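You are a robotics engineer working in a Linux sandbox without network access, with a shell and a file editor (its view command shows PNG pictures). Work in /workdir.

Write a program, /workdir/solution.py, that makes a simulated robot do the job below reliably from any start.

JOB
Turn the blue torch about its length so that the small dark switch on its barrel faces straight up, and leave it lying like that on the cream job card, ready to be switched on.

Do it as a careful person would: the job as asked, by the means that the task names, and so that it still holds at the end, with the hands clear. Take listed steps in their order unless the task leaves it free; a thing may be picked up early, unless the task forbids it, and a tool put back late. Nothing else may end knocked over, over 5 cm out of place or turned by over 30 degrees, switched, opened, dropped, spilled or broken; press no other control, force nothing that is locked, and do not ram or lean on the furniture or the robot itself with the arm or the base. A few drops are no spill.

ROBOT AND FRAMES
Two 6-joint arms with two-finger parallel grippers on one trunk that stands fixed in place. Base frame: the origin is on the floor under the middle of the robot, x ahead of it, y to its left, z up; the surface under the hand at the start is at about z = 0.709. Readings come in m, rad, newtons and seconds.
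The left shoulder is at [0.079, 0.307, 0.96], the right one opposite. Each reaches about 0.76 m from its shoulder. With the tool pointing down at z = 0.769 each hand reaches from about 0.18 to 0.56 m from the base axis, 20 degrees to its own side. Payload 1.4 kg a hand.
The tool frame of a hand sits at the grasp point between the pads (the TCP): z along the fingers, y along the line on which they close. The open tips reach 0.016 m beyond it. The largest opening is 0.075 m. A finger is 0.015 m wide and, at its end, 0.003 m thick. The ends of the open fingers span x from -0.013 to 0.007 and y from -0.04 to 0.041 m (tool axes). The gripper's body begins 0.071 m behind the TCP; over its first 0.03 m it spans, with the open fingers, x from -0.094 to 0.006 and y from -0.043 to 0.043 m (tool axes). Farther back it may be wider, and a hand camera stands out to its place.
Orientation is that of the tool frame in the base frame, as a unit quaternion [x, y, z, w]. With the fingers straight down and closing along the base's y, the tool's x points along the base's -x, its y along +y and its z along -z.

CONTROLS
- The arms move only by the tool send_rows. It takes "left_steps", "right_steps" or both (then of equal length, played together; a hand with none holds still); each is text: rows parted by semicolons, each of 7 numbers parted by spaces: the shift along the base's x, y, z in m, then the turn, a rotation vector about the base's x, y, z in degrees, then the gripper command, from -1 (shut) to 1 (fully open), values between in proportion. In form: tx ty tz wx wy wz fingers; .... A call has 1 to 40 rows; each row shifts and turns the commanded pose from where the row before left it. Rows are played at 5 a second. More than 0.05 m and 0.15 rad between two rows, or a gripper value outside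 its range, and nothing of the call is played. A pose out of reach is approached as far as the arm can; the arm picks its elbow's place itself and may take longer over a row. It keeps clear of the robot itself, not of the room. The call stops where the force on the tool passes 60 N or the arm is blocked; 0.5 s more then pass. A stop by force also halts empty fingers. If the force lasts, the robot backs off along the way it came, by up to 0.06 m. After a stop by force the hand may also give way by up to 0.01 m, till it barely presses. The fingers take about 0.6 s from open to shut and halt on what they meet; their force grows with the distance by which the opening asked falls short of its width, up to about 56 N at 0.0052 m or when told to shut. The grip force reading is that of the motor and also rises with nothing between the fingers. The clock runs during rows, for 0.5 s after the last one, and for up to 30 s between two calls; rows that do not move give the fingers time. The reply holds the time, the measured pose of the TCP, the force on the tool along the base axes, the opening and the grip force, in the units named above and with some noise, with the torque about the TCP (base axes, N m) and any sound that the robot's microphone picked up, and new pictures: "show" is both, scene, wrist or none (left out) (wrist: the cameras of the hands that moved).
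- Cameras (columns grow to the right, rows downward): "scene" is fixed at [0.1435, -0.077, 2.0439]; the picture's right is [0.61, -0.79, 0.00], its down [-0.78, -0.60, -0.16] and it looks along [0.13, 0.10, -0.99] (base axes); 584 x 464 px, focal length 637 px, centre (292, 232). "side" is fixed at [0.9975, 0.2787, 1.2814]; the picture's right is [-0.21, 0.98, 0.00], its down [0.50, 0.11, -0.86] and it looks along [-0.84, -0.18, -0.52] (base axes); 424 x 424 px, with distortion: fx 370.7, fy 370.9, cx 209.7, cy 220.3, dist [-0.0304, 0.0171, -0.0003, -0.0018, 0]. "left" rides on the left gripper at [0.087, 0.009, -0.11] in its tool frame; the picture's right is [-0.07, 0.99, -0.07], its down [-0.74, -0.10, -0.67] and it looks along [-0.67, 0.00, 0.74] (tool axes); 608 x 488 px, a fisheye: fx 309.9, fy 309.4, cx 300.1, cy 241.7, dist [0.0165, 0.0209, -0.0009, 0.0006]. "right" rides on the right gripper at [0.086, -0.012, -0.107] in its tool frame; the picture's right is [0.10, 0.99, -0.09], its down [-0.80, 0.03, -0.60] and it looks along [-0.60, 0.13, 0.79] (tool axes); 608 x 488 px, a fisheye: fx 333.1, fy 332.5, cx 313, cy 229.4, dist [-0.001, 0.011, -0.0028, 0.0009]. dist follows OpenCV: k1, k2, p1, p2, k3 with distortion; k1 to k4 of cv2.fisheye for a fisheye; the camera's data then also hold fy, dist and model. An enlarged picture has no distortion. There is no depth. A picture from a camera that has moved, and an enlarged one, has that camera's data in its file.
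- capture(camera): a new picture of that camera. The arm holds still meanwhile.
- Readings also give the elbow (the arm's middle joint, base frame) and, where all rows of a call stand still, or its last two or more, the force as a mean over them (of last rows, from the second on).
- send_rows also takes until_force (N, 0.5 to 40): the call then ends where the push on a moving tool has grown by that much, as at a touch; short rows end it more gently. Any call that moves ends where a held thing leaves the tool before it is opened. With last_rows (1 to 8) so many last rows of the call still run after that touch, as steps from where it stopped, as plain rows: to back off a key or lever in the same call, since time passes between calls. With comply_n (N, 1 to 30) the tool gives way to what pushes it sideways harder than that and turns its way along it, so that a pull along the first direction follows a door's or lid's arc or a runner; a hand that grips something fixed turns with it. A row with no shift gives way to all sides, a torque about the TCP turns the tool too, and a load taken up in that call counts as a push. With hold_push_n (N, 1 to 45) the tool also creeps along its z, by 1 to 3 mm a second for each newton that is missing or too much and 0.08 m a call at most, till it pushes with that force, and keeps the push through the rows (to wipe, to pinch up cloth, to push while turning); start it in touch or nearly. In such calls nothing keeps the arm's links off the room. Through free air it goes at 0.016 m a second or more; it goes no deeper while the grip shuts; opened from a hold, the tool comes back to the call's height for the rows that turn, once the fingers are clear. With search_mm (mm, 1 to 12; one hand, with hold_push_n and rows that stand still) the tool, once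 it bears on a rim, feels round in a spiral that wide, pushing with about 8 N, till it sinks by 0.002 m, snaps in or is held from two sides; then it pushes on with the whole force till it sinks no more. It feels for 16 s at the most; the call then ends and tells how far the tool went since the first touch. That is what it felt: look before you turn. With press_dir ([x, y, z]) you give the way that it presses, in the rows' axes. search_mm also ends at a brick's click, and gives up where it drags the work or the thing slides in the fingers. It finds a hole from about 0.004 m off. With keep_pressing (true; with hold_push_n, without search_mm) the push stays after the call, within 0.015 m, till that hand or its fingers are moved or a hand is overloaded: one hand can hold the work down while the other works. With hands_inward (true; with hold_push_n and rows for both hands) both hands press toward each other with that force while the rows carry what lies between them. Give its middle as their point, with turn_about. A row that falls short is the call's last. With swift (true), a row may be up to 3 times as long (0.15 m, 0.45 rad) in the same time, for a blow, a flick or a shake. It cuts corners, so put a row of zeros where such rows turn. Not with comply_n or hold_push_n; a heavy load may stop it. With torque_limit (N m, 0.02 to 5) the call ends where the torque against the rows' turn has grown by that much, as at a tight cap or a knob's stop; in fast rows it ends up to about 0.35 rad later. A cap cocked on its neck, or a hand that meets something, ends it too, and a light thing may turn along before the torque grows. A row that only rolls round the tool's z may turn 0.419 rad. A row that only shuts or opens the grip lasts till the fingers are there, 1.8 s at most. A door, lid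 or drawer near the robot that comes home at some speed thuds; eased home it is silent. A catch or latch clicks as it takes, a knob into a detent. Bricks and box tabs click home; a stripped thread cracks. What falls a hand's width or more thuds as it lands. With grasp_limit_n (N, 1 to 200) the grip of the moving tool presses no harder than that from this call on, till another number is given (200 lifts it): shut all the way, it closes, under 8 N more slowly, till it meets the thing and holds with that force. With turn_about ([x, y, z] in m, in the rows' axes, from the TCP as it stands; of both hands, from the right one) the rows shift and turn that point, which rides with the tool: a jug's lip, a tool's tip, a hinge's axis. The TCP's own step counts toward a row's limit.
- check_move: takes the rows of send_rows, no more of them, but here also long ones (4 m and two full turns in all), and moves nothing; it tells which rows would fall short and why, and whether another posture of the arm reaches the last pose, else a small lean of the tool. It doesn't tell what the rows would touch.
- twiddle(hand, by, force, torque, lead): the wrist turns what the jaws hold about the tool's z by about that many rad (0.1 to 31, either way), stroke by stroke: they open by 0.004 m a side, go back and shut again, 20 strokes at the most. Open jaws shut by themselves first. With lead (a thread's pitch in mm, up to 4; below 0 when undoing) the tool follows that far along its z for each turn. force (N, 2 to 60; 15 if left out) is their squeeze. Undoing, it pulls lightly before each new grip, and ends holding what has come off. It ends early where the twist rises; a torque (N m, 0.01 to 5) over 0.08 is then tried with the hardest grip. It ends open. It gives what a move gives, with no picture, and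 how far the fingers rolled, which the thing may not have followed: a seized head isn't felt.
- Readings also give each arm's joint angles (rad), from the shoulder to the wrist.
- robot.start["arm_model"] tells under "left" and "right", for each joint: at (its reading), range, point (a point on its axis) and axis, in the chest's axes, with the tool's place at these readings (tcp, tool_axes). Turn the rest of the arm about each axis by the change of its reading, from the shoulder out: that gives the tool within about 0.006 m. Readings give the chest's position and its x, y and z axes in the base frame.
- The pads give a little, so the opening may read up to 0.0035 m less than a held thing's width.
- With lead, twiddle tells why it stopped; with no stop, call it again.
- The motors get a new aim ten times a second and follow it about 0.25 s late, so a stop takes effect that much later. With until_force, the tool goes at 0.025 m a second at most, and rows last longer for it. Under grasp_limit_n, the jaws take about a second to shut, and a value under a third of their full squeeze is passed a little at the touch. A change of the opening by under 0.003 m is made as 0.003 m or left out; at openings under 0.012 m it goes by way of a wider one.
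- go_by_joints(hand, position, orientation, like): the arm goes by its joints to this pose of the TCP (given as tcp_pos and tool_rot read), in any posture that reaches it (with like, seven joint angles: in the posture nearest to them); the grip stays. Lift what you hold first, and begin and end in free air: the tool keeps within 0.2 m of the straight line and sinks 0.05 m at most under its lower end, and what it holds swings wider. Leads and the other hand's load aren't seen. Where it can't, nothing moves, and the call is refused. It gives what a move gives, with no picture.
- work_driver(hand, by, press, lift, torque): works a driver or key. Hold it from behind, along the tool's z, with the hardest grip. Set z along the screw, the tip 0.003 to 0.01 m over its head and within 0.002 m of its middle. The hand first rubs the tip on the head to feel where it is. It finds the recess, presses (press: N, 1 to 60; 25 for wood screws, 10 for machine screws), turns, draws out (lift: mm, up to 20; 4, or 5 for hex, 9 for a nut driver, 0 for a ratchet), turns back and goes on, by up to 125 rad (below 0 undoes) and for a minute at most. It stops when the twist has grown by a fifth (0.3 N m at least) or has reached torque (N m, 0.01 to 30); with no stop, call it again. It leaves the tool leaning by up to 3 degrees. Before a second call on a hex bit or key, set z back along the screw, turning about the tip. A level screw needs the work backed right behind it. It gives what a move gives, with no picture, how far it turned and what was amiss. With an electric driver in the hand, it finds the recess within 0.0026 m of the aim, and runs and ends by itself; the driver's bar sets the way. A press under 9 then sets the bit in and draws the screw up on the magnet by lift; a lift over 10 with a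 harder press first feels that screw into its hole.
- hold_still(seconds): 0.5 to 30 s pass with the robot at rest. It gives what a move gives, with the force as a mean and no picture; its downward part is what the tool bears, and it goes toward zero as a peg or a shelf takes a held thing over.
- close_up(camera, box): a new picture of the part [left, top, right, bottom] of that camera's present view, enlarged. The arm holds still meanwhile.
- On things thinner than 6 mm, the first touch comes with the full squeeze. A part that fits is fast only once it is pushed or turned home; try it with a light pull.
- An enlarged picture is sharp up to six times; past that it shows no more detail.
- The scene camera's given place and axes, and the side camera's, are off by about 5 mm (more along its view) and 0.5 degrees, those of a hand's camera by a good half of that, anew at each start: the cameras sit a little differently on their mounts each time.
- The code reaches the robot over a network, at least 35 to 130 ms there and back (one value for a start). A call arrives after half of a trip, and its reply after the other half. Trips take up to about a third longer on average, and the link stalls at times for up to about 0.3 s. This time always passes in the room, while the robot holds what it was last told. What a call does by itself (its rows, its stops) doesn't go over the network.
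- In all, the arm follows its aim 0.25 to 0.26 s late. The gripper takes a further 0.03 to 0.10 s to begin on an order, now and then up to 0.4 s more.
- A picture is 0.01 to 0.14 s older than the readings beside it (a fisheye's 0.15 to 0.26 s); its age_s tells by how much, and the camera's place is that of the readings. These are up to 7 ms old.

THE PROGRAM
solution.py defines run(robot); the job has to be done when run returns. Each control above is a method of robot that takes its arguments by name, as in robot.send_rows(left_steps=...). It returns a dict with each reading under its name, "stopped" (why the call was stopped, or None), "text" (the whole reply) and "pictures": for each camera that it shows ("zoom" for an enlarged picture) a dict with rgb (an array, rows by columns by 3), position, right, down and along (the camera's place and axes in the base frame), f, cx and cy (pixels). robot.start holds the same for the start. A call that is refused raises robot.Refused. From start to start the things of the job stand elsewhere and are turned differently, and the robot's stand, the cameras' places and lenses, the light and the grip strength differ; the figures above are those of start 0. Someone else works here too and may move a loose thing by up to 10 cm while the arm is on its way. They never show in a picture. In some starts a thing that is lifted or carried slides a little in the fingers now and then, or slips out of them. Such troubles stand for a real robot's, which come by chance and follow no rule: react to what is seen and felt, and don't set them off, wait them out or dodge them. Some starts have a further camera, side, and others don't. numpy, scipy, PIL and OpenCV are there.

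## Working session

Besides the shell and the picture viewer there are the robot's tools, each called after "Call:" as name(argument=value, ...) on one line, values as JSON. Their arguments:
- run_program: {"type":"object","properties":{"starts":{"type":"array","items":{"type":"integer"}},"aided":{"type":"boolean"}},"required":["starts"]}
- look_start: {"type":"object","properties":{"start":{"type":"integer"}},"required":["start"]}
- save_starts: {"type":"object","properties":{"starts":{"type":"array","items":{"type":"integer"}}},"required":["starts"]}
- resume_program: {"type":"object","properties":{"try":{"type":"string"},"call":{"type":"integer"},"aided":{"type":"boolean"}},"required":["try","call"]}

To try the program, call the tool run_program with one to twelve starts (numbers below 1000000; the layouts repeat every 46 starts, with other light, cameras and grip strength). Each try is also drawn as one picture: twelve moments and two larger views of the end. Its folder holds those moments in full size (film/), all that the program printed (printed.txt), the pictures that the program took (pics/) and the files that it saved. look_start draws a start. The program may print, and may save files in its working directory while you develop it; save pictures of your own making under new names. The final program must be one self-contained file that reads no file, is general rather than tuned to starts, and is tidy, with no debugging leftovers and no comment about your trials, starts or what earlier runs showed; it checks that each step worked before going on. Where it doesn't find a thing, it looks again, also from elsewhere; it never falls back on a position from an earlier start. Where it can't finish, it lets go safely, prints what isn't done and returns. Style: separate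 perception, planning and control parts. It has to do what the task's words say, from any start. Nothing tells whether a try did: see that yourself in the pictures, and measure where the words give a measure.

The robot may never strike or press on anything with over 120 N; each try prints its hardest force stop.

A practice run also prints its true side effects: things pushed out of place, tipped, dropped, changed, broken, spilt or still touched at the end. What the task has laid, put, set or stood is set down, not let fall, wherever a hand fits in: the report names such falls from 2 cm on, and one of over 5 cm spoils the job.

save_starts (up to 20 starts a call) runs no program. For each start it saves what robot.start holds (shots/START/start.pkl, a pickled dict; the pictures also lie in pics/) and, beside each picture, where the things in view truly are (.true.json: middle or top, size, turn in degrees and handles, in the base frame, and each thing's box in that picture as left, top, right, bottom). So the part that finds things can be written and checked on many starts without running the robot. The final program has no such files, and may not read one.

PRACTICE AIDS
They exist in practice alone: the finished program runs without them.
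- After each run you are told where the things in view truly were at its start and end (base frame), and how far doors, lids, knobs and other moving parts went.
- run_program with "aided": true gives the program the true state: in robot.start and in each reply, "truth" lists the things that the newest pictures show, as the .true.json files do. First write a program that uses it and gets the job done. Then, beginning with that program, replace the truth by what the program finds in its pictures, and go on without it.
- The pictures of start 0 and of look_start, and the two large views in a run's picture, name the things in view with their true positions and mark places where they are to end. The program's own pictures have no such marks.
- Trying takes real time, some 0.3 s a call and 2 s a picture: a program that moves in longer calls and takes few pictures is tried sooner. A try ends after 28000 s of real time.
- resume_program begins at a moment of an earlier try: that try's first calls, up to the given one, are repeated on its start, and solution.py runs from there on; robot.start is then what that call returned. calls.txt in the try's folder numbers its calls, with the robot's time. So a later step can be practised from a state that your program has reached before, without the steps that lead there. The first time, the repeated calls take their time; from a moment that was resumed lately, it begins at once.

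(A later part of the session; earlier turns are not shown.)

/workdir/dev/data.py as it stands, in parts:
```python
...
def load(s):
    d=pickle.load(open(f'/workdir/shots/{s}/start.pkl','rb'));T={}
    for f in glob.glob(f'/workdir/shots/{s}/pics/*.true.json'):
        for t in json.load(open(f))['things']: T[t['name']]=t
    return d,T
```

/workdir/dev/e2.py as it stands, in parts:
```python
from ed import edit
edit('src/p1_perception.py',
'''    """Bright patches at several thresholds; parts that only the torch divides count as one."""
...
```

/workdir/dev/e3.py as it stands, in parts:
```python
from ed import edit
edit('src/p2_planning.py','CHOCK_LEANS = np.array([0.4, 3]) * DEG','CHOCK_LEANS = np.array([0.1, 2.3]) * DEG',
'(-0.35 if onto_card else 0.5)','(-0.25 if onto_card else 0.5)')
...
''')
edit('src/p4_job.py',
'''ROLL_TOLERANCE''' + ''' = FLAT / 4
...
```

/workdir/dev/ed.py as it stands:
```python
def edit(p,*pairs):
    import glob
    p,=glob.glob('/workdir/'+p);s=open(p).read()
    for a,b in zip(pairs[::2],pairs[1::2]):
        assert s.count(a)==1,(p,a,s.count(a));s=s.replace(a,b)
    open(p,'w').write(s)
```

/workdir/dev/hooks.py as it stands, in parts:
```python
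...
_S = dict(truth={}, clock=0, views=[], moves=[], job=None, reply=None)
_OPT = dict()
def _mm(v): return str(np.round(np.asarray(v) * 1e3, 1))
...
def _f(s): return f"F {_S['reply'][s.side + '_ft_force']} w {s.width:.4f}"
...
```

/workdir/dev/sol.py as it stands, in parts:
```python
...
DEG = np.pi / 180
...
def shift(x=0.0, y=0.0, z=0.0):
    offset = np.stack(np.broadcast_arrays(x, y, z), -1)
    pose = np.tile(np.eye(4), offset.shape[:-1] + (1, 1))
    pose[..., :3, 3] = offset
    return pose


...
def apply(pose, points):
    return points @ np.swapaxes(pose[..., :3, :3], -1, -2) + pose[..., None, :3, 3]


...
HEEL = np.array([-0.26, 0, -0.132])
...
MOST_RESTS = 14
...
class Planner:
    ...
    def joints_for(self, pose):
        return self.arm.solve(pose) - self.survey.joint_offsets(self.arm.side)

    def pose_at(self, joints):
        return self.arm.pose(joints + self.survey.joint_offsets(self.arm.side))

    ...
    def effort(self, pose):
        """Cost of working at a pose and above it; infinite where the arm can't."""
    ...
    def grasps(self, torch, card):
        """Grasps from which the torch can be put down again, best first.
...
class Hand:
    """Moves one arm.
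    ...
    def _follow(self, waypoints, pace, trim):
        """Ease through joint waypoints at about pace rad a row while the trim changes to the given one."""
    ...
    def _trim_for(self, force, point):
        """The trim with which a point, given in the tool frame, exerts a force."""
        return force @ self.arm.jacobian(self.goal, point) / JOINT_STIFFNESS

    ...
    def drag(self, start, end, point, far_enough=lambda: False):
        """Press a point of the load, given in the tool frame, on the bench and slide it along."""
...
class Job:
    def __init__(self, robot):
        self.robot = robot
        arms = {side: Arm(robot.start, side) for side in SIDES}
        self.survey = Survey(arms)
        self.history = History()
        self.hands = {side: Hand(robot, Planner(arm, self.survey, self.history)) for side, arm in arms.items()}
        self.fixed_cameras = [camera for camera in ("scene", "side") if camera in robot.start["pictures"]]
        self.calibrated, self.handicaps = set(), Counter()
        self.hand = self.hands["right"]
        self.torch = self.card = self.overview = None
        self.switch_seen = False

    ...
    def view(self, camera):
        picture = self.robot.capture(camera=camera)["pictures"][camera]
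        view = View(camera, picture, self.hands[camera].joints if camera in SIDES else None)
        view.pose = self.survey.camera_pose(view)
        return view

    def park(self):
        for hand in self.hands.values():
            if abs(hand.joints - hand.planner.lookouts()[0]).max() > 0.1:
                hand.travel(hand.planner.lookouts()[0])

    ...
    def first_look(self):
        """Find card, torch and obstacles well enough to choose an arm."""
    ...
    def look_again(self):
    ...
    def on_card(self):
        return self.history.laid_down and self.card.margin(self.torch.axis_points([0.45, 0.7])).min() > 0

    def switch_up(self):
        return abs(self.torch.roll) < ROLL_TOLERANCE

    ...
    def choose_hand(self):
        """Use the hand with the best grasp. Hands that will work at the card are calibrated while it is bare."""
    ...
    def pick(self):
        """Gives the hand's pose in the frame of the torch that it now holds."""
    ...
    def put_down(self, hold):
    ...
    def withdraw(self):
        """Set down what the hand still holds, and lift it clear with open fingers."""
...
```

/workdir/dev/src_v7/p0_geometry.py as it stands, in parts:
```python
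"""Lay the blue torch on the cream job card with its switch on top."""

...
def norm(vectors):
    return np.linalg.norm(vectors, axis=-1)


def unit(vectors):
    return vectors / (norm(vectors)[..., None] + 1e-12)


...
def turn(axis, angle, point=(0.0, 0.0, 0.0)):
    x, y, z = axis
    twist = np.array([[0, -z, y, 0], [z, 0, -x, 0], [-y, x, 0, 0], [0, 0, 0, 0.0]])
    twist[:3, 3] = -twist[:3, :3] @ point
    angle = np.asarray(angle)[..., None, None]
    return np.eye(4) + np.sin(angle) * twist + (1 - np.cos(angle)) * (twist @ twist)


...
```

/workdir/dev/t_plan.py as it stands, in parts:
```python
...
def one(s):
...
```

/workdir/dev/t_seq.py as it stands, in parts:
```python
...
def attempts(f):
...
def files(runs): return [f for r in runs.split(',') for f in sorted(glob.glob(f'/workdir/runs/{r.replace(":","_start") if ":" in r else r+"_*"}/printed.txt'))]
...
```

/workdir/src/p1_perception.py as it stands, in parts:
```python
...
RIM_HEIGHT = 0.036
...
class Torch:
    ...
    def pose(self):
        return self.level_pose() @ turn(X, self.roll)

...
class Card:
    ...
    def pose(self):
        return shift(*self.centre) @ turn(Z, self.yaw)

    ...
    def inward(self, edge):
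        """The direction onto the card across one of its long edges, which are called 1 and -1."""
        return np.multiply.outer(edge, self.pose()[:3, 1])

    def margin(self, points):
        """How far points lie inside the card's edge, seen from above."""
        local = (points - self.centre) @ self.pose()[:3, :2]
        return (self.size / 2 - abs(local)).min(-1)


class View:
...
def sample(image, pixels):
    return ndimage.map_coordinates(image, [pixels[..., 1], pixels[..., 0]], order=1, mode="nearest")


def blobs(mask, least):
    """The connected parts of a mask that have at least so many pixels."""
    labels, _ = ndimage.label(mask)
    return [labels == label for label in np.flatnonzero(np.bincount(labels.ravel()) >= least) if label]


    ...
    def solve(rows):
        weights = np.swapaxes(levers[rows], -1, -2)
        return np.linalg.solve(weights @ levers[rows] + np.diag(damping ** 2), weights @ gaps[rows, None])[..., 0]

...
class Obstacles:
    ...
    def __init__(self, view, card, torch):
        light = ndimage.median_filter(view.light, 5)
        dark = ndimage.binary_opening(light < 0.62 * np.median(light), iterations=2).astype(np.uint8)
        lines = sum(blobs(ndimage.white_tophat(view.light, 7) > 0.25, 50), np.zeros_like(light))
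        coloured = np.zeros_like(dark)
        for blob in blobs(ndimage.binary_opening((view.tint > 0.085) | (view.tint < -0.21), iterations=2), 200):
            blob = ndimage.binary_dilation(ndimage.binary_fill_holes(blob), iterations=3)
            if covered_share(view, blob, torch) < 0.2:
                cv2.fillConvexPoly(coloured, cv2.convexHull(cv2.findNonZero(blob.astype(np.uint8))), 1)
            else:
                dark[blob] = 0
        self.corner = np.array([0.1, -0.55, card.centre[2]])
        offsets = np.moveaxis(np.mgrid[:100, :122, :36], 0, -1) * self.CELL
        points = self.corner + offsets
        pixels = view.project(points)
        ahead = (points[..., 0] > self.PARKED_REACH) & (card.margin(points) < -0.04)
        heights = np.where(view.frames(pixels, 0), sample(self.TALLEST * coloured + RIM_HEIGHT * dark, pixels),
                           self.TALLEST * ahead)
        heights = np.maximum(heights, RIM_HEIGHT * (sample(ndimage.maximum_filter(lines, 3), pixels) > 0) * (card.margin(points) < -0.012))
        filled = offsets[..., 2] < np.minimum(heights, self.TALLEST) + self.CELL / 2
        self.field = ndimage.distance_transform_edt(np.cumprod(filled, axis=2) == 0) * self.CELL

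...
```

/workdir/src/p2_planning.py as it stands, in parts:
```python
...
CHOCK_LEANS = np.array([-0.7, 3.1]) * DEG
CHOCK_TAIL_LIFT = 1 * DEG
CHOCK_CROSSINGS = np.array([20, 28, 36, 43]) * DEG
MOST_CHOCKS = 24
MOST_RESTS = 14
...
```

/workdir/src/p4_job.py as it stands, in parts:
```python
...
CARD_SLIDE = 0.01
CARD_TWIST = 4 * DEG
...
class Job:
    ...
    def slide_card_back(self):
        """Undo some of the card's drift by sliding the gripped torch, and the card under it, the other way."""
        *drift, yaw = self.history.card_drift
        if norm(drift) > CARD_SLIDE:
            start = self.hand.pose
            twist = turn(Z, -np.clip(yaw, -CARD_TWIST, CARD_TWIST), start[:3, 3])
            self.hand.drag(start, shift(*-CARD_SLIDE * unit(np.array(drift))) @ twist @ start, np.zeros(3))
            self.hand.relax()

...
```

View /workdir/dev/c.png

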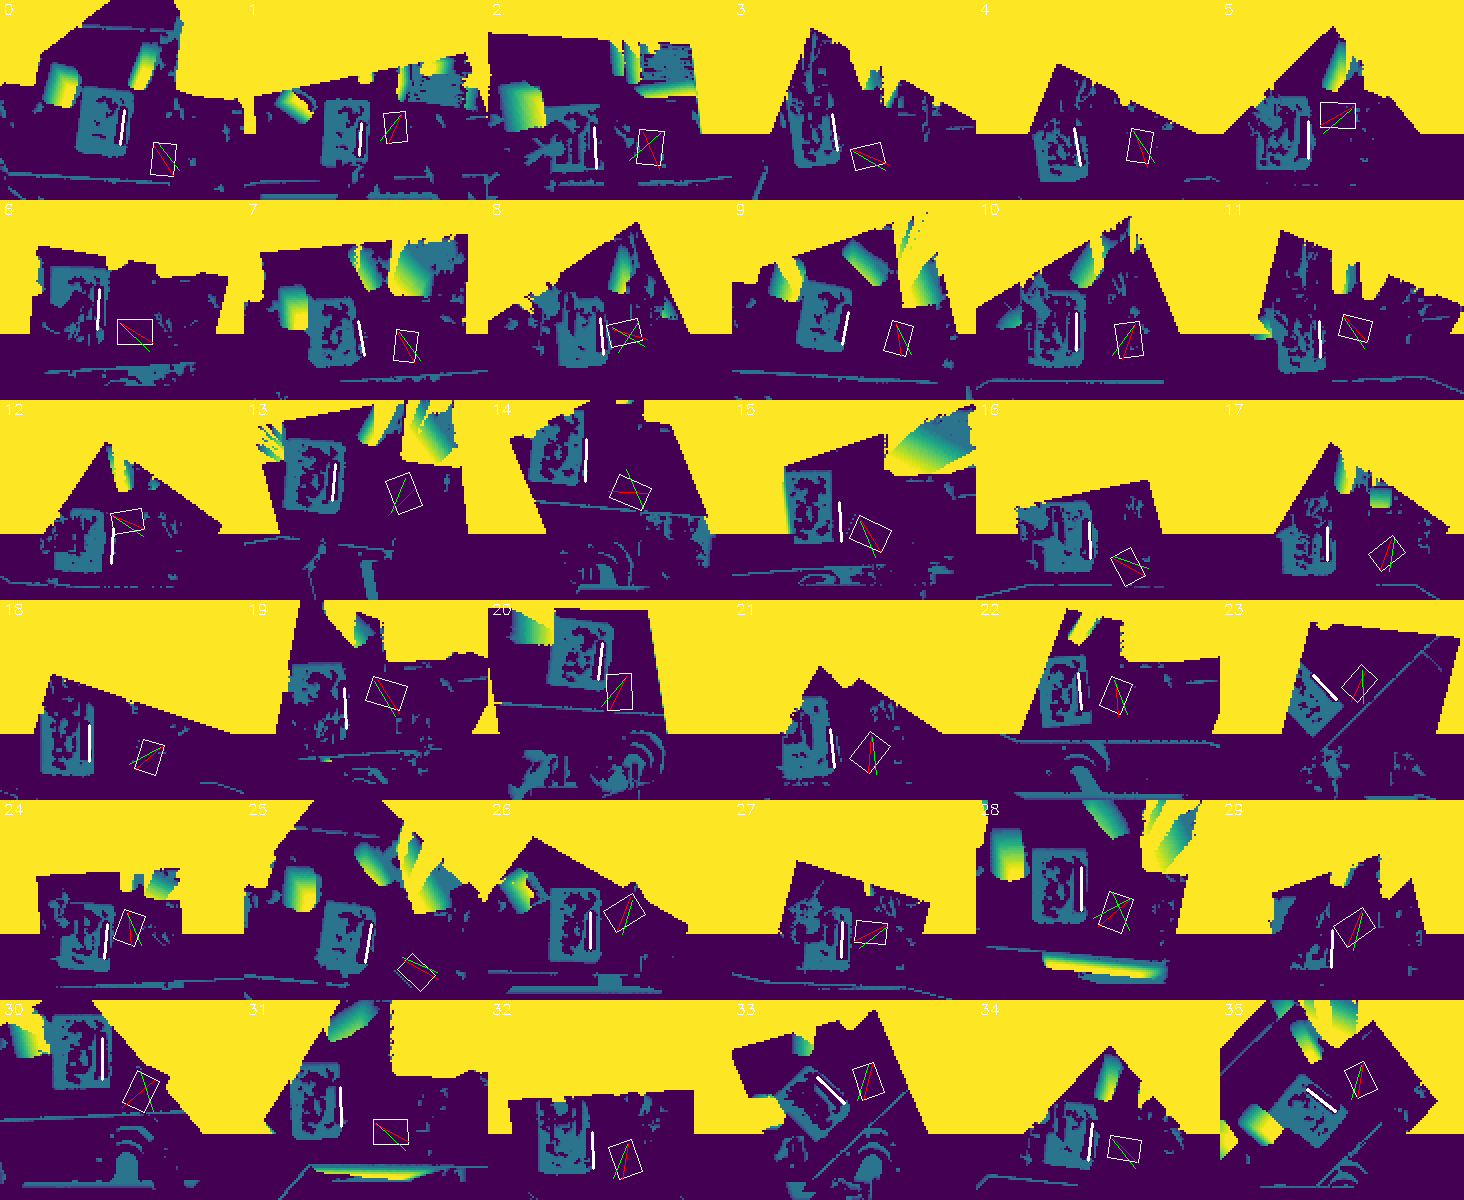

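```bash
cd /workdir/dev && python - <<'E'
from ed import edit
edit('src/p1_perception.py',
'''        lines = sum(blobs(ndimage.white_tophat(view.light, 7) > 0.25, 50), np.zeros_like(light))
''','''        lines = sum(blobs(ndimage.white_tophat(view.light, 7) > 0.25, 100), np.zeros_like(light))
''',
'''        heights = np.maximum(heights, RIM_HEIGHT * (sample(ndimage.maximum_filter(lines, 3), pixels) > 0) * (card.margin(points) < -0.012))
        filled = offsets[..., 2] < np.minimum(heights, self.TALLEST) + self.CELL / 2
''','''        on_line = (sample(ndimage.maximum_filter(lines, 3), pixels) > 0) & (card.margin(points) < -0.012)
        filled = offsets[..., 2] < np.clip(heights, RIM_HEIGHT * on_line, self.TALLEST) + self.CELL / 2
''')
E
cat > tune_body.py <<'E'

def _tilt(): return _S['truth']['torch']['tilt']
MOST_CARD_DRIFT = np.array([.06, .7]); MOST_RESTS = 1000
_P = {}
_chock = Job.chock
def _ch(s, placement, hold, level):
    _chock(s, placement, hold, level); h = s.hand; way = s.card.inward(placement.edge); p0 = h.pose
    if _P['fine']:
        for _ in range(6):
            h._follow([h.planner.joints_for(shift(*.0003 * way) @ h.planner.pose_at(h.goal))], .04, h.trim)
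            if (h.pose - p0)[:3, 3] @ way > .0012: break
    _P['on'] = apply(np.linalg.inv(hold), HEEL[None] * s.torch.length)[0]
Job.chock = _ch
_relax = Hand.relax
def _rl(h):
    p = _P.pop('on', None)
    if p is None or _P['rel'] == 0: return _relax(h)
    if _P['rel'] == 1:
        h.goal, h.heading = h.joints, np.zeros(6); h._follow([h.goal], .04, h._trim_for(-2 * Z, p))
    print('      relax', _f(h), 'tilt', _tilt())
Hand.relax = _rl
def _params(rng):
    return dict(cross=int(rng.choice([15, 28, 43])), fine=int(rng.choice([0, 1])), rel=int(rng.choice([0, 1, 2])), lift=float(rng.choice([.4, 1.2])))
def _run(robot, N=50):
    global MOST_CHOCKS, CHOCK_CROSSINGS, CHOCK_TAIL_LIFT
    MOST_CHOCKS = 1000; _OPT.update(keep=50, real=3800)
    job = Job(robot); job.first_look(); ok = True; rng = np.random.default_rng(int(job.survey.bench * 1e6))
    for k in range(2 * N):
        if job.history.chocks.total() >= N or _time.time() - _S['t0'] > _OPT['real'] - 200: break
        _P.clear(); _P.update(_params(rng)); print('P', _P)
        CHOCK_CROSSINGS, CHOCK_TAIL_LIFT = np.array([_P['cross']]) * DEG, _P['lift'] * DEG
        try:
            if not ok: job.withdraw(); job.look_again()
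            ok = False; up = job.on_card() and job.switch_up()
            if up:
                MOST_CHOCKS = 1
                job.choose_grasp = lambda: next(g for g in job.hand.planner.grasps(job.torch, job.card) if g.lean == 0)
                try: job.pick()
                finally: del job.choose_grasp
                job.torch = replace(job.torch, roll=0); hold = np.linalg.solve(job.torch.pose(), job.hand.pose)
            else: job.choose_hand(); hold = job.pick()
            job.put_down(hold); ok = True
        except (Setback, robot.Refused, StopIteration) as e: print('Setback', e)
        MOST_CHOCKS = 1000
    job.withdraw(); job.park(); print('drift', job.history.card_drift)
E
cat hooks.py tune_body.py > x_tune.py; ./build.sh x_tune; python -c "
from t_plan import *
print(one(21)[0])"
```

```text
21 |r 26.4 p10 l0 sw-10 o7 sl0.92 r18 |r  3.7 p10 l18 sw10 o26 sl0.96 r-1 E-1 |r  3.9 p10 l-18 sw0 o26 sl0.96 r-1 E-1 t4
```

Call:
run_program(starts=[21,33,34], aided=true)

```text
start 21: the program ran to its end; ended at 3331 s after 2717 calls; force stops 0; side effects: none; picture: runs/034_start21/film.png
truly, at the start (base frame, m): torch middle [0.333, 0.095, 0.801], turned -174.0 degrees; job card middle [0.314, -0.073, 0.778], turned 143.0 degrees; shaft blank middle [0.361, 0.173, 0.786], turned -85.0 degrees; dark green tray middle [0.377, 0.231, 0.793], turned -175.0 degrees; shaft blank middle [0.589, -0.257, 0.976], turned 6.0 degrees; shaft blank middle [0.595, -0.245, 0.972], turned 8.0 degrees; shaft blank middle [0.61, -0.207, 0.975], turned -169.0 degrees; shaft blank middle [0.609, -0.255, 0.967], turned 4.0 degrees; shaft blank middle [0.622, -0.242, 0.964], turned -2.0 degrees; shaft blank middle [0.63, -0.264, 0.967],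 turned 3.0 degrees; driving dog middle [0.478, -0.363, 0.784], turned 153.0 degrees; shaft blank middle [0.639, -0.281, 0.968], turned -4.0 degrees; shaft blank middle [0.664, -0.242, 0.962], turned -2.0 degrees; dog thumb screw middle [0.514, -0.381, 0.784], turned to 0.0 degrees (shut 0.0, open 810.0); shaft blank middle [0.651, -0.286, 0.961], turned -5.0 degrees; shaft blank middle [0.669, -0.278, 0.961], turned -5.0 degrees
truly, at the end (base frame, m): torch middle [0.364, -0.039, 0.8], turned 123.0 degrees; job card middle [0.318, -0.071, 0.778], turned 139.0 degrees; dark green tray middle [0.377, 0.231, 0.793], turned -175.0 degrees; red parts bin middle [0.472, 0.441, 0.806], turned -173.0 degrees; steel shaft stand middle [0.416, 0.551, 0.798], turned 146.0 degrees; driving dog middle [0.478, -0.363, 0.784], turned 153.0 degrees; shaft blank middle [0.361, 0.173, 0.786], turned -85.0 degrees; dog thumb screw middle [0.514, -0.381, 0.784], turned to 0.0 degrees (shut 0.0, open 810.0); shaft blank middle [0.48, -0.523, 0.782], turned -170.0 degrees; shaft blank middle [0.677, -0.296, 0.961], turned -3.0 degrees; shaft blank middle [0.679, -0.269, 0.968], turned -8.0 degrees; feed handwheel middle [0.196, -0.805, 0.882], turned to 0.0 degrees (shut -720.0, open 720.0)
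truly, parts that move: dog thumb screw turns from 0 (shut) to 810 (open) degrees: 0 at the start, 0 to 0 on the way, 0 at the end; feed handwheel turns from -720 (shut) to 720 (open) degrees: 0 at the start, 0 to 0 on the way, 0 at the end; dog screw stem slides from -1 (shut) to 3 (open) mm: -0 at the start, -0 to -0 on the way, -0 at the end; yellow gauge case lid turns from 0 (shut) to 110 (open) degrees: -0 at the start, -0 to -0 on the way, -0 at the end

start 33: the program ran to its end; ended at 3295 s after 2845 calls; force stops 0; side effects: job card was pushed out of place; picture: runs/034_start33/film.png
truly, at the start (base frame, m): torch middle [0.594, 0.103, 0.768], turned -134.0 degrees; job card middle [0.634, -0.066, 0.714], turned -161.0 degrees; dark green tray middle [0.526, 0.183, 0.73], turned -136.0 degrees; shaft blank middle [0.548, 0.132, 0.723], turned -46.0 degrees; red parts bin middle [0.474, 0.402, 0.74], turned -149.0 degrees; steel shaft stand middle [0.422, 0.5, 0.733], turned -96.0 degrees
truly, at the end (base frame, m): torch middle [0.631, -0.067, 0.737], turned -154.0 degrees; job card middle [0.659, -0.104, 0.714], turned -124.0 degrees; steel shaft stand middle [0.422, 0.5, 0.733], turned -96.0 degrees; red parts bin middle [0.474, 0.402, 0.74], turned -149.0 degrees; comparator lever middle [0.497, 0.638, 0.826], turned to -0.0 degrees (shut 0.0, open 50.0); dark green tray middle [0.526, 0.183, 0.73], turned -136.0 degrees
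truly, parts that move: comparator plunger slides from 0 (shut) to 12 (open) mm: -0 at the start, -0 to -0 on the way, -0 at the end; green comparator button slides from 0 (shut) to 3 (open) mm: -0 at the start, -0 to -0 on the way, -0 at the end; comparator lever turns from 0 (shut) to 50 (open) degrees: -0 at the start, -0 to -0 on the way, -0 at the end; dog thumb screw turns from 0 (shut) to 810 (open) degrees: 0 at the start, 0 to 0 on the way, 0 at the end; yellow gauge case lid turns from 0 (shut) to 110 (open) degrees: -0 at the start, -0 to -0 on the way, -0 at the end; dog screw stem slides from 0 (shut) to 3 (open) mm: -0 at the start, -0 to -0 on the way, -0 at the end

start 34: the program ran to its end; ended at 3319 s after 2632 calls; force stops 0; side effects: none; picture: runs/034_start34/film.png
truly, at the start (base frame, m): torch middle [0.36, 0.033, 0.761], turned 174.0 degrees; job card middle [0.328, -0.12, 0.711], turned -99.0 degrees; shaft blank middle [0.365, 0.081, 0.719], turned -96.0 degrees; dark green tray middle [0.389, 0.129, 0.725], turned 174.0 degrees; dog thumb screw middle [0.39, -0.363, 0.717], turned to 0.0 degrees (shut 0.0, open 810.0); driving dog middle [0.357, -0.377, 0.717], turned -157.0 degrees; shaft blank middle [0.621, -0.341, 0.881], turned -28.0 degrees; shaft blank middle [0.611, -0.363, 0.875], turned -24.0 degrees; red parts bin middle [0.518, 0.295, 0.736], turned 177.0 degrees; ground shaft middle [0.637, -0.378, 0.837], turned 168.0 degrees; ground shaft middle [0.632, -0.401, 0.837], turned 168.0 degrees; ground shaft middle [0.628, -0.423, 0.837], turned 168.0 degrees; yellow hole plate middle [0.671, -0.351, 0.793], turned 168.0 degrees; shaft blank middle [0.366, -0.528, 0.715], turned 178.0 degrees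; ground shaft middle [0.665, -0.361, 0.837], turned 168.0 degrees; ground shaft middle [0.623, -0.445, 0.837], turned 168.0 degrees
truly, at the end (base frame, m): torch middle [0.295, -0.101, 0.734], turned -113.0 degrees; job card middle [0.334, -0.118, 0.711], turned -97.0 degrees; driving dog middle [0.357, -0.377, 0.717], turned -157.0 degrees; dog thumb screw middle [0.39, -0.363, 0.717], turned to 0.0 degrees (shut 0.0, open 810.0); shaft blank middle [0.366, -0.528, 0.715], turned 178.0 degrees; steel shaft stand middle [0.466, 0.409, 0.731], turned -137.0 degrees; shaft blank middle [0.582, -0.267, 0.888], turned 170.0 degrees; shaft blank middle [0.611, -0.363, 0.875], turned -24.0 degrees; shaft blank middle [0.621, -0.341, 0.881], turned -28.0 degrees; shaft blank middle [0.632, -0.368, 0.875], turned -22.0 degrees; red parts bin middle [0.518, 0.295, 0.736], turned 177.0 degrees; ground shaft middle [0.623, -0.445, 0.837], turned 168.0 degrees; ground shaft middle [0.628, -0.423, 0.837], turned 168.0 degrees; dark green tray middle [0.389, 0.129, 0.725], turned 174.0 degrees; ground shaft middle [0.632, -0.401, 0.837], turned 168.0 degrees; ground shaft middle [0.637, -0.378, 0.837], turned 168.0 degrees
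truly, parts that move: dog thumb screw turns from 0 (shut) to 810 (open) degrees: 0 at the start, 0 to 0 on the way, 0 at the end; yellow gauge case lid turns from 0 (shut) to 110 (open) degrees: -0 at the start, -0 to -0 on the way, -0 at the end; dog screw stem slides from 0 (shut) to 3 (open) mm: -0 at the start, -0 to -0 on the way, -0 at the end
```

```bash
cd /workdir/dev && python t_seq.py 034 "start;cross;(start,cross);fine;rel;lift;t;(cross,t in (0,1));vertex"; python - <<'E'
from t_seq import *
for f in files('034'):
    print(' '.join(f"x{a['cross']}f{a['fine']}r{a['rel']}:{a['t']}>{a['end']}" for a in attempts(f) if a['out']==0))
E
grep -h "Setback\|drift\|guard\|^clock" ../runs/034*/printed.txt | cut -c1-100 | sed 's/row [0-9]*//' | sort | uniq -c
```

```text
start 21: 12/4/23 (10%) | 33: 9/1/20 (3%) | 34: 10/9/19 (24%)
cross 15: 6/3/19 (11%) | 28: 16/5/27 (10%) | 43: 9/6/16 (19%)
(start,cross) (21, 15): 2/0/9 (0%) | (21, 28): 6/0/9 (0%) | (21, 43): 4/4/5 (31%) | (33, 15): 2/0/4 (0%) | (33, 28): 5/1/8 (7%) | (33, 43): 2/0/8 (0%) | (34, 15): 2/3/6 (27%) | (34, 28): 5/4/10 (21%) | (34, 43): 3/2/3 (25%)
fine 0: 12/5/29 (11%) | 1: 19/9/33 (15%)
rel 0: 21/7/19 (15%) | 1: 4/4/19 (15%) | 2: 6/3/24 (9%)
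lift 0.4: 17/9/31 (16%) | 1.2: 14/5/31 (10%)
t -3: 1/0/0 (0%) | -2: 2/0/0 (0%) | -1: 9/0/0 (0%) | 0: 19/9/35 (14%) | 1: 0/5/25 (17%) | 2: 0/0/1 (0%) | 5: 0/0/1 (0%)
(cross,t in (0,1)) (15, True): 6/3/19 (11%) | (28, False): 9/0/2 (0%) | (28, True): 7/5/25 (14%) | (43, False): 3/0/0 (0%) | (43, True): 6/6/16 (21%)
vertex False: 30/14/58 (14%) | True: 1/0/4 (0%)
x43f0r0:0>1 x43f1r1:0>0 x43f1r0:0>0 x43f1r1:0>0
x28f1r0:0>1
x28f0r0:0>1 x15f1r2:0>1 x43f1r2:1>1 x28f1r0:0>1 x15f1r0:1>1 x43f0r1:0>1 x28f1r2:1>1 x28f0r0:1>2 x15f0r1:1>2
      2 Setback the fingers did not get down round the torch
      1 Setback the right arm can't follow its path
      4 Setback the right arm stopped: stopped in  (right hand): the held thing left the tool; the comm
      1 clock 3295.0 cpu 129 real 3641 views 391 moves 2376
      1 clock 3318.8 cpu 222 real 3664 views 401 moves 2145
      1 clock 3330.9 cpu 182 real 3633 views 407 moves 2218
      1 drift [ 0.0001  0.0006 -0.0661]
      1 drift [ 0.0224 -0.0322  0.6013]
      1 drift [0.0052 0.0019 0.0391]
```

```bash
cd /workdir/dev && python - <<'E'
from data import load
print([s for s in range(36) if 'side' not in load(s)[0]['pictures']])
from ed import edit
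edit('src/p2_planning.py',"CHOCK_TAIL_LIFT = 1 * DEG","CHOCK_TAIL_LIFT = 0.7 * DEG","MOST_CHOCKS = 24","MOST_CHOCKS = 30")
E
ls ../runs | sed 's/_start/ /' | awk '$1>=25{a[$2]=a[$2]" "$1} END{for(k in a) printf "%s ", k}' | tr ' ' '\n' | sort -n | tr '\n' ' '; echo; grep -B8 -A6 "can't follow" ../runs/034_start33/printed.txt ../runs/033_start33/printed.txt -h | cut -c1-130; cat summ.py; python - <<'E'
import pickle,numpy as np
M=pickle.load(open('/workdir/runs/034_start33/log.pkl','rb'))['moves']
from collections import defaultdict
D=defaultdict(lambda:np.zeros(3));last='';
for a,b in zip(M,M[1:]):
    if not a['card']: continue
    k=b['by'][1] if b['by'][0]=='_follow' else b['by'][0]
    if k=='glide': k=b['by'][2]
    if k in('shut','lift_off'): last=k
    if k=='drag': k+=last
    D[k]+=np.append((np.array(b['card']['centre'])-a['card']['centre'])[:2]*1e3,(b['card']['yaw']-a['card']['yaw']+180)%360-180)
for k,v in D.items(): print(k,v.round())
E
```

```text
[]
0 1 3 4 5 6 8 9 10 11 12 13 14 15 16 17 18 19 20 21 22 23 24 25 26 27 28 29 30 31 32 33 34 35 46 59 60 68 69 72 76 79 81 
      relax F [-6.3, -2.9, 2.9] w 0.0284 tilt 0
   ! send_rows stopped in row 4 (right hand): the held thing left the tool; the commanded pose is now the measured one ['stopped i
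Setback the right arm stopped: stopped in row 4 (right hand): the held thing left the tool; the commanded pose is now the measured
P {'cross': 15, 'fine': 0, 'rel': 2, 'lift': 1.2}
[855] v110 scene torch [ 0.645 -0.045  0.726] yaw 10.1 pitch 2.5 roll -18.1 | err [  6.5   2.  -10.2] -1.9 tilt 36  sc 0.52
      v110 scene card True [ 0.655 -0.104  0.714] -144.9 | err [12.3 -6.  -0.2]
grasp right pitch 42 lean -18 flip False at 0.46 cost 12.8 open True
[865] v111 right torch [ 0.645 -0.045  0.733] yaw 10.3 pitch 3.2 roll -17.2 | err [ 6.6  1.9 -2.7] -1.7 tilt 36  sc 0.94
Setback the right arm can't follow its path
P {'cross': 28, 'fine': 1, 'rel': 2, 'lift': 1.2}
[879] v112 scene torch [ 0.645 -0.045  0.726] yaw 10.1 pitch 2.6 roll -18.1 | err [  6.5   2.  -10.2] -1.9 tilt 36  sc 0.52
      v112 scene card True [ 0.655 -0.104  0.714] -144.9 | err [12.3 -6.  -0.2]
grasp right pitch 46 lean -18 flip False at 0.46 cost 10.5 open True
[889] v113 right torch [ 0.645 -0.045  0.733] yaw 10.3 pitch 3.2 roll -17.3 | err [ 6.7  1.8 -3. ] -1.7 tilt 36  sc 0.97
      settle [-2.2  0.8 -2.7] F [-6.7, -4.8, 2.0] w 0.0424
--
[1146] v119 right torch [ 0.645 -0.085  0.733] yaw 59.0 pitch 2.9 roll 20.0 | err [ 5.   0.6 -3.9] 0.0 tilt 0  sc 0.92
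      settle [ 1.4 -1.1 -0.3] F [-8.0, -3.0, 0.3] w 0.0428
[1152] v120 right torch [ 0.644 -0.082  0.733] yaw 59.4 pitch 3.0 roll 19.4 | err [ 4.2  3.7 -4.1] 0.4 tilt 0  sc 0.95
      settle [ 0.8 -0.2 -0.9] F [-4.2, -1.4, 0.9] w 0.0428
      creep [-0.8  0.5  1.4] F [-7.4, -2.1, 1.9] w 0.0428 [0.714, 0.759]
      shut 0.179 L F [-2.3, -1.2, 0.2] w 0.0298
      slide [-2.7 -0.3  0.1] F [0.7, 1.2, 3.3] w 0.0298 tilt 0
      relax F [-3.5, -1.9, 3.3] w 0.0298 tilt 0
Setback the right arm can't follow its path
      creep [15.4  5.4 21.5] F [8.4, 2.1, -2.5] w 0.0298 [0.712, 0.765]
      relax F [1.1, 1.0, 0.1] w 0.0298 tilt 3
      open tilt 0 jump [ 0.1 -0.1  0.1]
[1217] v121 scene torch [ 0.633 -0.095  0.722] yaw 63.9 pitch 2.2 roll 19.9 | err [  5.1   2.9 -14.7] -0.1 tilt 0  sc 0.52
      v121 scene card True [ 0.624 -0.047  0.713] -167.8 | err [ 1.1  8.3 -0.5]
grasp right pitch 38 lean 0 flip False at 0.46 cost 22.3 open True
import sys,re,glob
for run in sys.argv[1:]:
  for f in sorted(glob.glob(f'/workdir/runs/{run}_start*/printed.txt'),key=lambda f:int(re.search(r'start(\d+)',f)[1])):
    t=open(f).read();o=[];sg=0
    for l in t.split('\n'):
        if l.startswith('grasp'): g=l.split();last=f"{g[1][0]}{g[3]}{'' if g[5]=='0' else '/'+g[5]}{'H' if g[9]=='0.17' else ''}"
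        elif 'place edge' in l: kind=l.split()[2];roll=float(l.split()[-1])
        elif 'relax' in l and 'kind' in dir(): m=re.search(r'tilt (\d+)',l);t0=m and int(m[1]);sg=1
        elif l.startswith('[') and sg:
            sg=0;m=re.search(r'tilt (\d+)',l);seen=float(re.search(r'roll (\S+)',l)[1]);s=1 if roll>0 else -1
            o.append(f"{last}:rest{seen:.0f}" if kind=='None' else f"{last}:({s*(18-t0) if m else ''}>{s*(18-int(m[1])) if m else round(s*seen)})")
        elif l.startswith(('Trying','Setback')): o.append('<'+(l.split(': ',1)[1][:46] if 'left the tool' not in l else 'slip')+'>');sg=0
        elif l.startswith('      hold') and not l.startswith('      hold [0. 0. 0.]'): o.append('~')
    fin=[l for l in t.split('\n') if l.startswith('[')][-1:];m=fin and re.search(r' (\w+) torch.*roll (\S+)(?:.*tilt (\d+))?',fin[0])
    print(re.search(r'start(\d+)',f)[1],*o,'=>',m and m.groups(),'DONE' if 'switch straight up.' in t else [l for l in t.split('\n') if 'Not done' in l or 'Error' in l])
travel [0. 0. 0.]
open_to [ 53. -54.  33.]
settle [-25. -21.   2.]
creep [-12. -12.  -1.]
shut [4. 4. 1.]
carry [  2. -12.   2.]
relax [ 6. 10. -1.]
withdraw [-8. -8. -2.]
lift_off [-39.  -6.  -4.]
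chock [0. 0. 0.]
draglift_off [ 108. -120.   34.]
_ch [ 21. -24.   7.]
_rl [0. 0. 0.]
dragshut [-85. 205. -34.]
```

```bash
cd /workdir/dev && python - <<'E'
from ed import edit
edit('src/p0_geometry.py','"""Lay the blue torch on the cream job card with its switch on top."""',
'''"""Lay the blue torch on the cream job card with its switch facing straight up.

Perception finds the torch, its switch, the card and the obstacles, and calibrates the hands against them.
Planning chooses grasps and placements that roll the switch toward the top. Control moves the soft arms.
The job looks, picks the torch up and puts it down again until the switch is seen to stay on top.
"""''')
edit('src/p4_job.py','''        if norm(drift) > CARD_SLIDE:
            start = self.hand.pose
            twist = turn(Z, -np.clip(yaw, -CARD_TWIST, CARD_TWIST), start[:3, 3])
            self.hand.drag(start, shift(*-CARD_SLIDE * unit(np.array(drift))) @ twist @ start, np.zeros(3))
''','''        twist = turn(Z, -np.clip(yaw, -CARD_TWIST, CARD_TWIST), self.hand.pose[:3, 3])
        end = shift(*-CARD_SLIDE * unit(drift)) @ twist @ self.hand.pose
        if norm(drift) > CARD_SLIDE and np.isfinite(self.hand.planner.effort(end)):
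            self.hand.drag(self.hand.pose, end, np.zeros(3))
''',"        *drift, yaw = self.history.card_drift\n","        drift, yaw = self.history.card_drift[:2], self.history.card_drift[2]\n")
E
cat > summ.py <<'E'
import sys,re,glob
for run in sys.argv[1:]:
  for f in sorted(glob.glob(f'/workdir/runs/{run}_start*/printed.txt'),key=lambda f:int(re.search(r'start(\d+)',f)[1])):
    t=open(f).read();o=[];sg=0;kind='None';t0=None
    for l in t.split('\n'):
        if l.startswith('grasp'): g=l.split();last=f"{g[1][0]}{g[3]}{'' if g[5]=='0' else '/'+g[5]}{'H' if g[9]=='0.17' else ''}"
        elif 'place edge' in l: kind=l.split()[2];s=int(l.split()[4])
        elif 'relax' in l: m=re.search(r'tilt (\d+)',l);t0=m and int(m[1])
        elif 'open tilt' in l: sg=1
        elif l.startswith('[') and sg:
            sg=0;m=re.search(r'tilt (\d+)',l);seen=float(re.search(r'roll (\S+)',l)[1])
            o.append(f"{last}:rest{seen:.0f}" if kind=='None' else f"{last}:({s*(18-t0) if m else ''}>{s*(18-int(m[1])) if m else round(s*seen)})")
        elif l.startswith(('Trying','Setback')): o.append('<'+(l.split(' ',1)[1][:46] if 'left the tool' not in l else 'slip')+'>');sg=0
        elif l.startswith('      hold') and not l.startswith('      hold [0. 0. 0.]'): o.append('~')
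    fin=[l for l in t.split('\n') if l.startswith('[')][-1:];m=fin and re.search(r' (\w+) torch.*roll (\S+)(?:.*tilt (\d+))?',fin[0])
    print(re.search(r'start(\d+)',f)[1],*o,'=>',m and m.groups(),'DONE' if 'switch straight up.' in t else [l for l in t.split('\n') if 'Not done' in l or 'Error' in l])
E
sed -i "s/^_OPT = dict()/_OPT = dict(noside=True, real=3000)/" hooks.py; ./build.sh hooks
```

```text
(no output)
```

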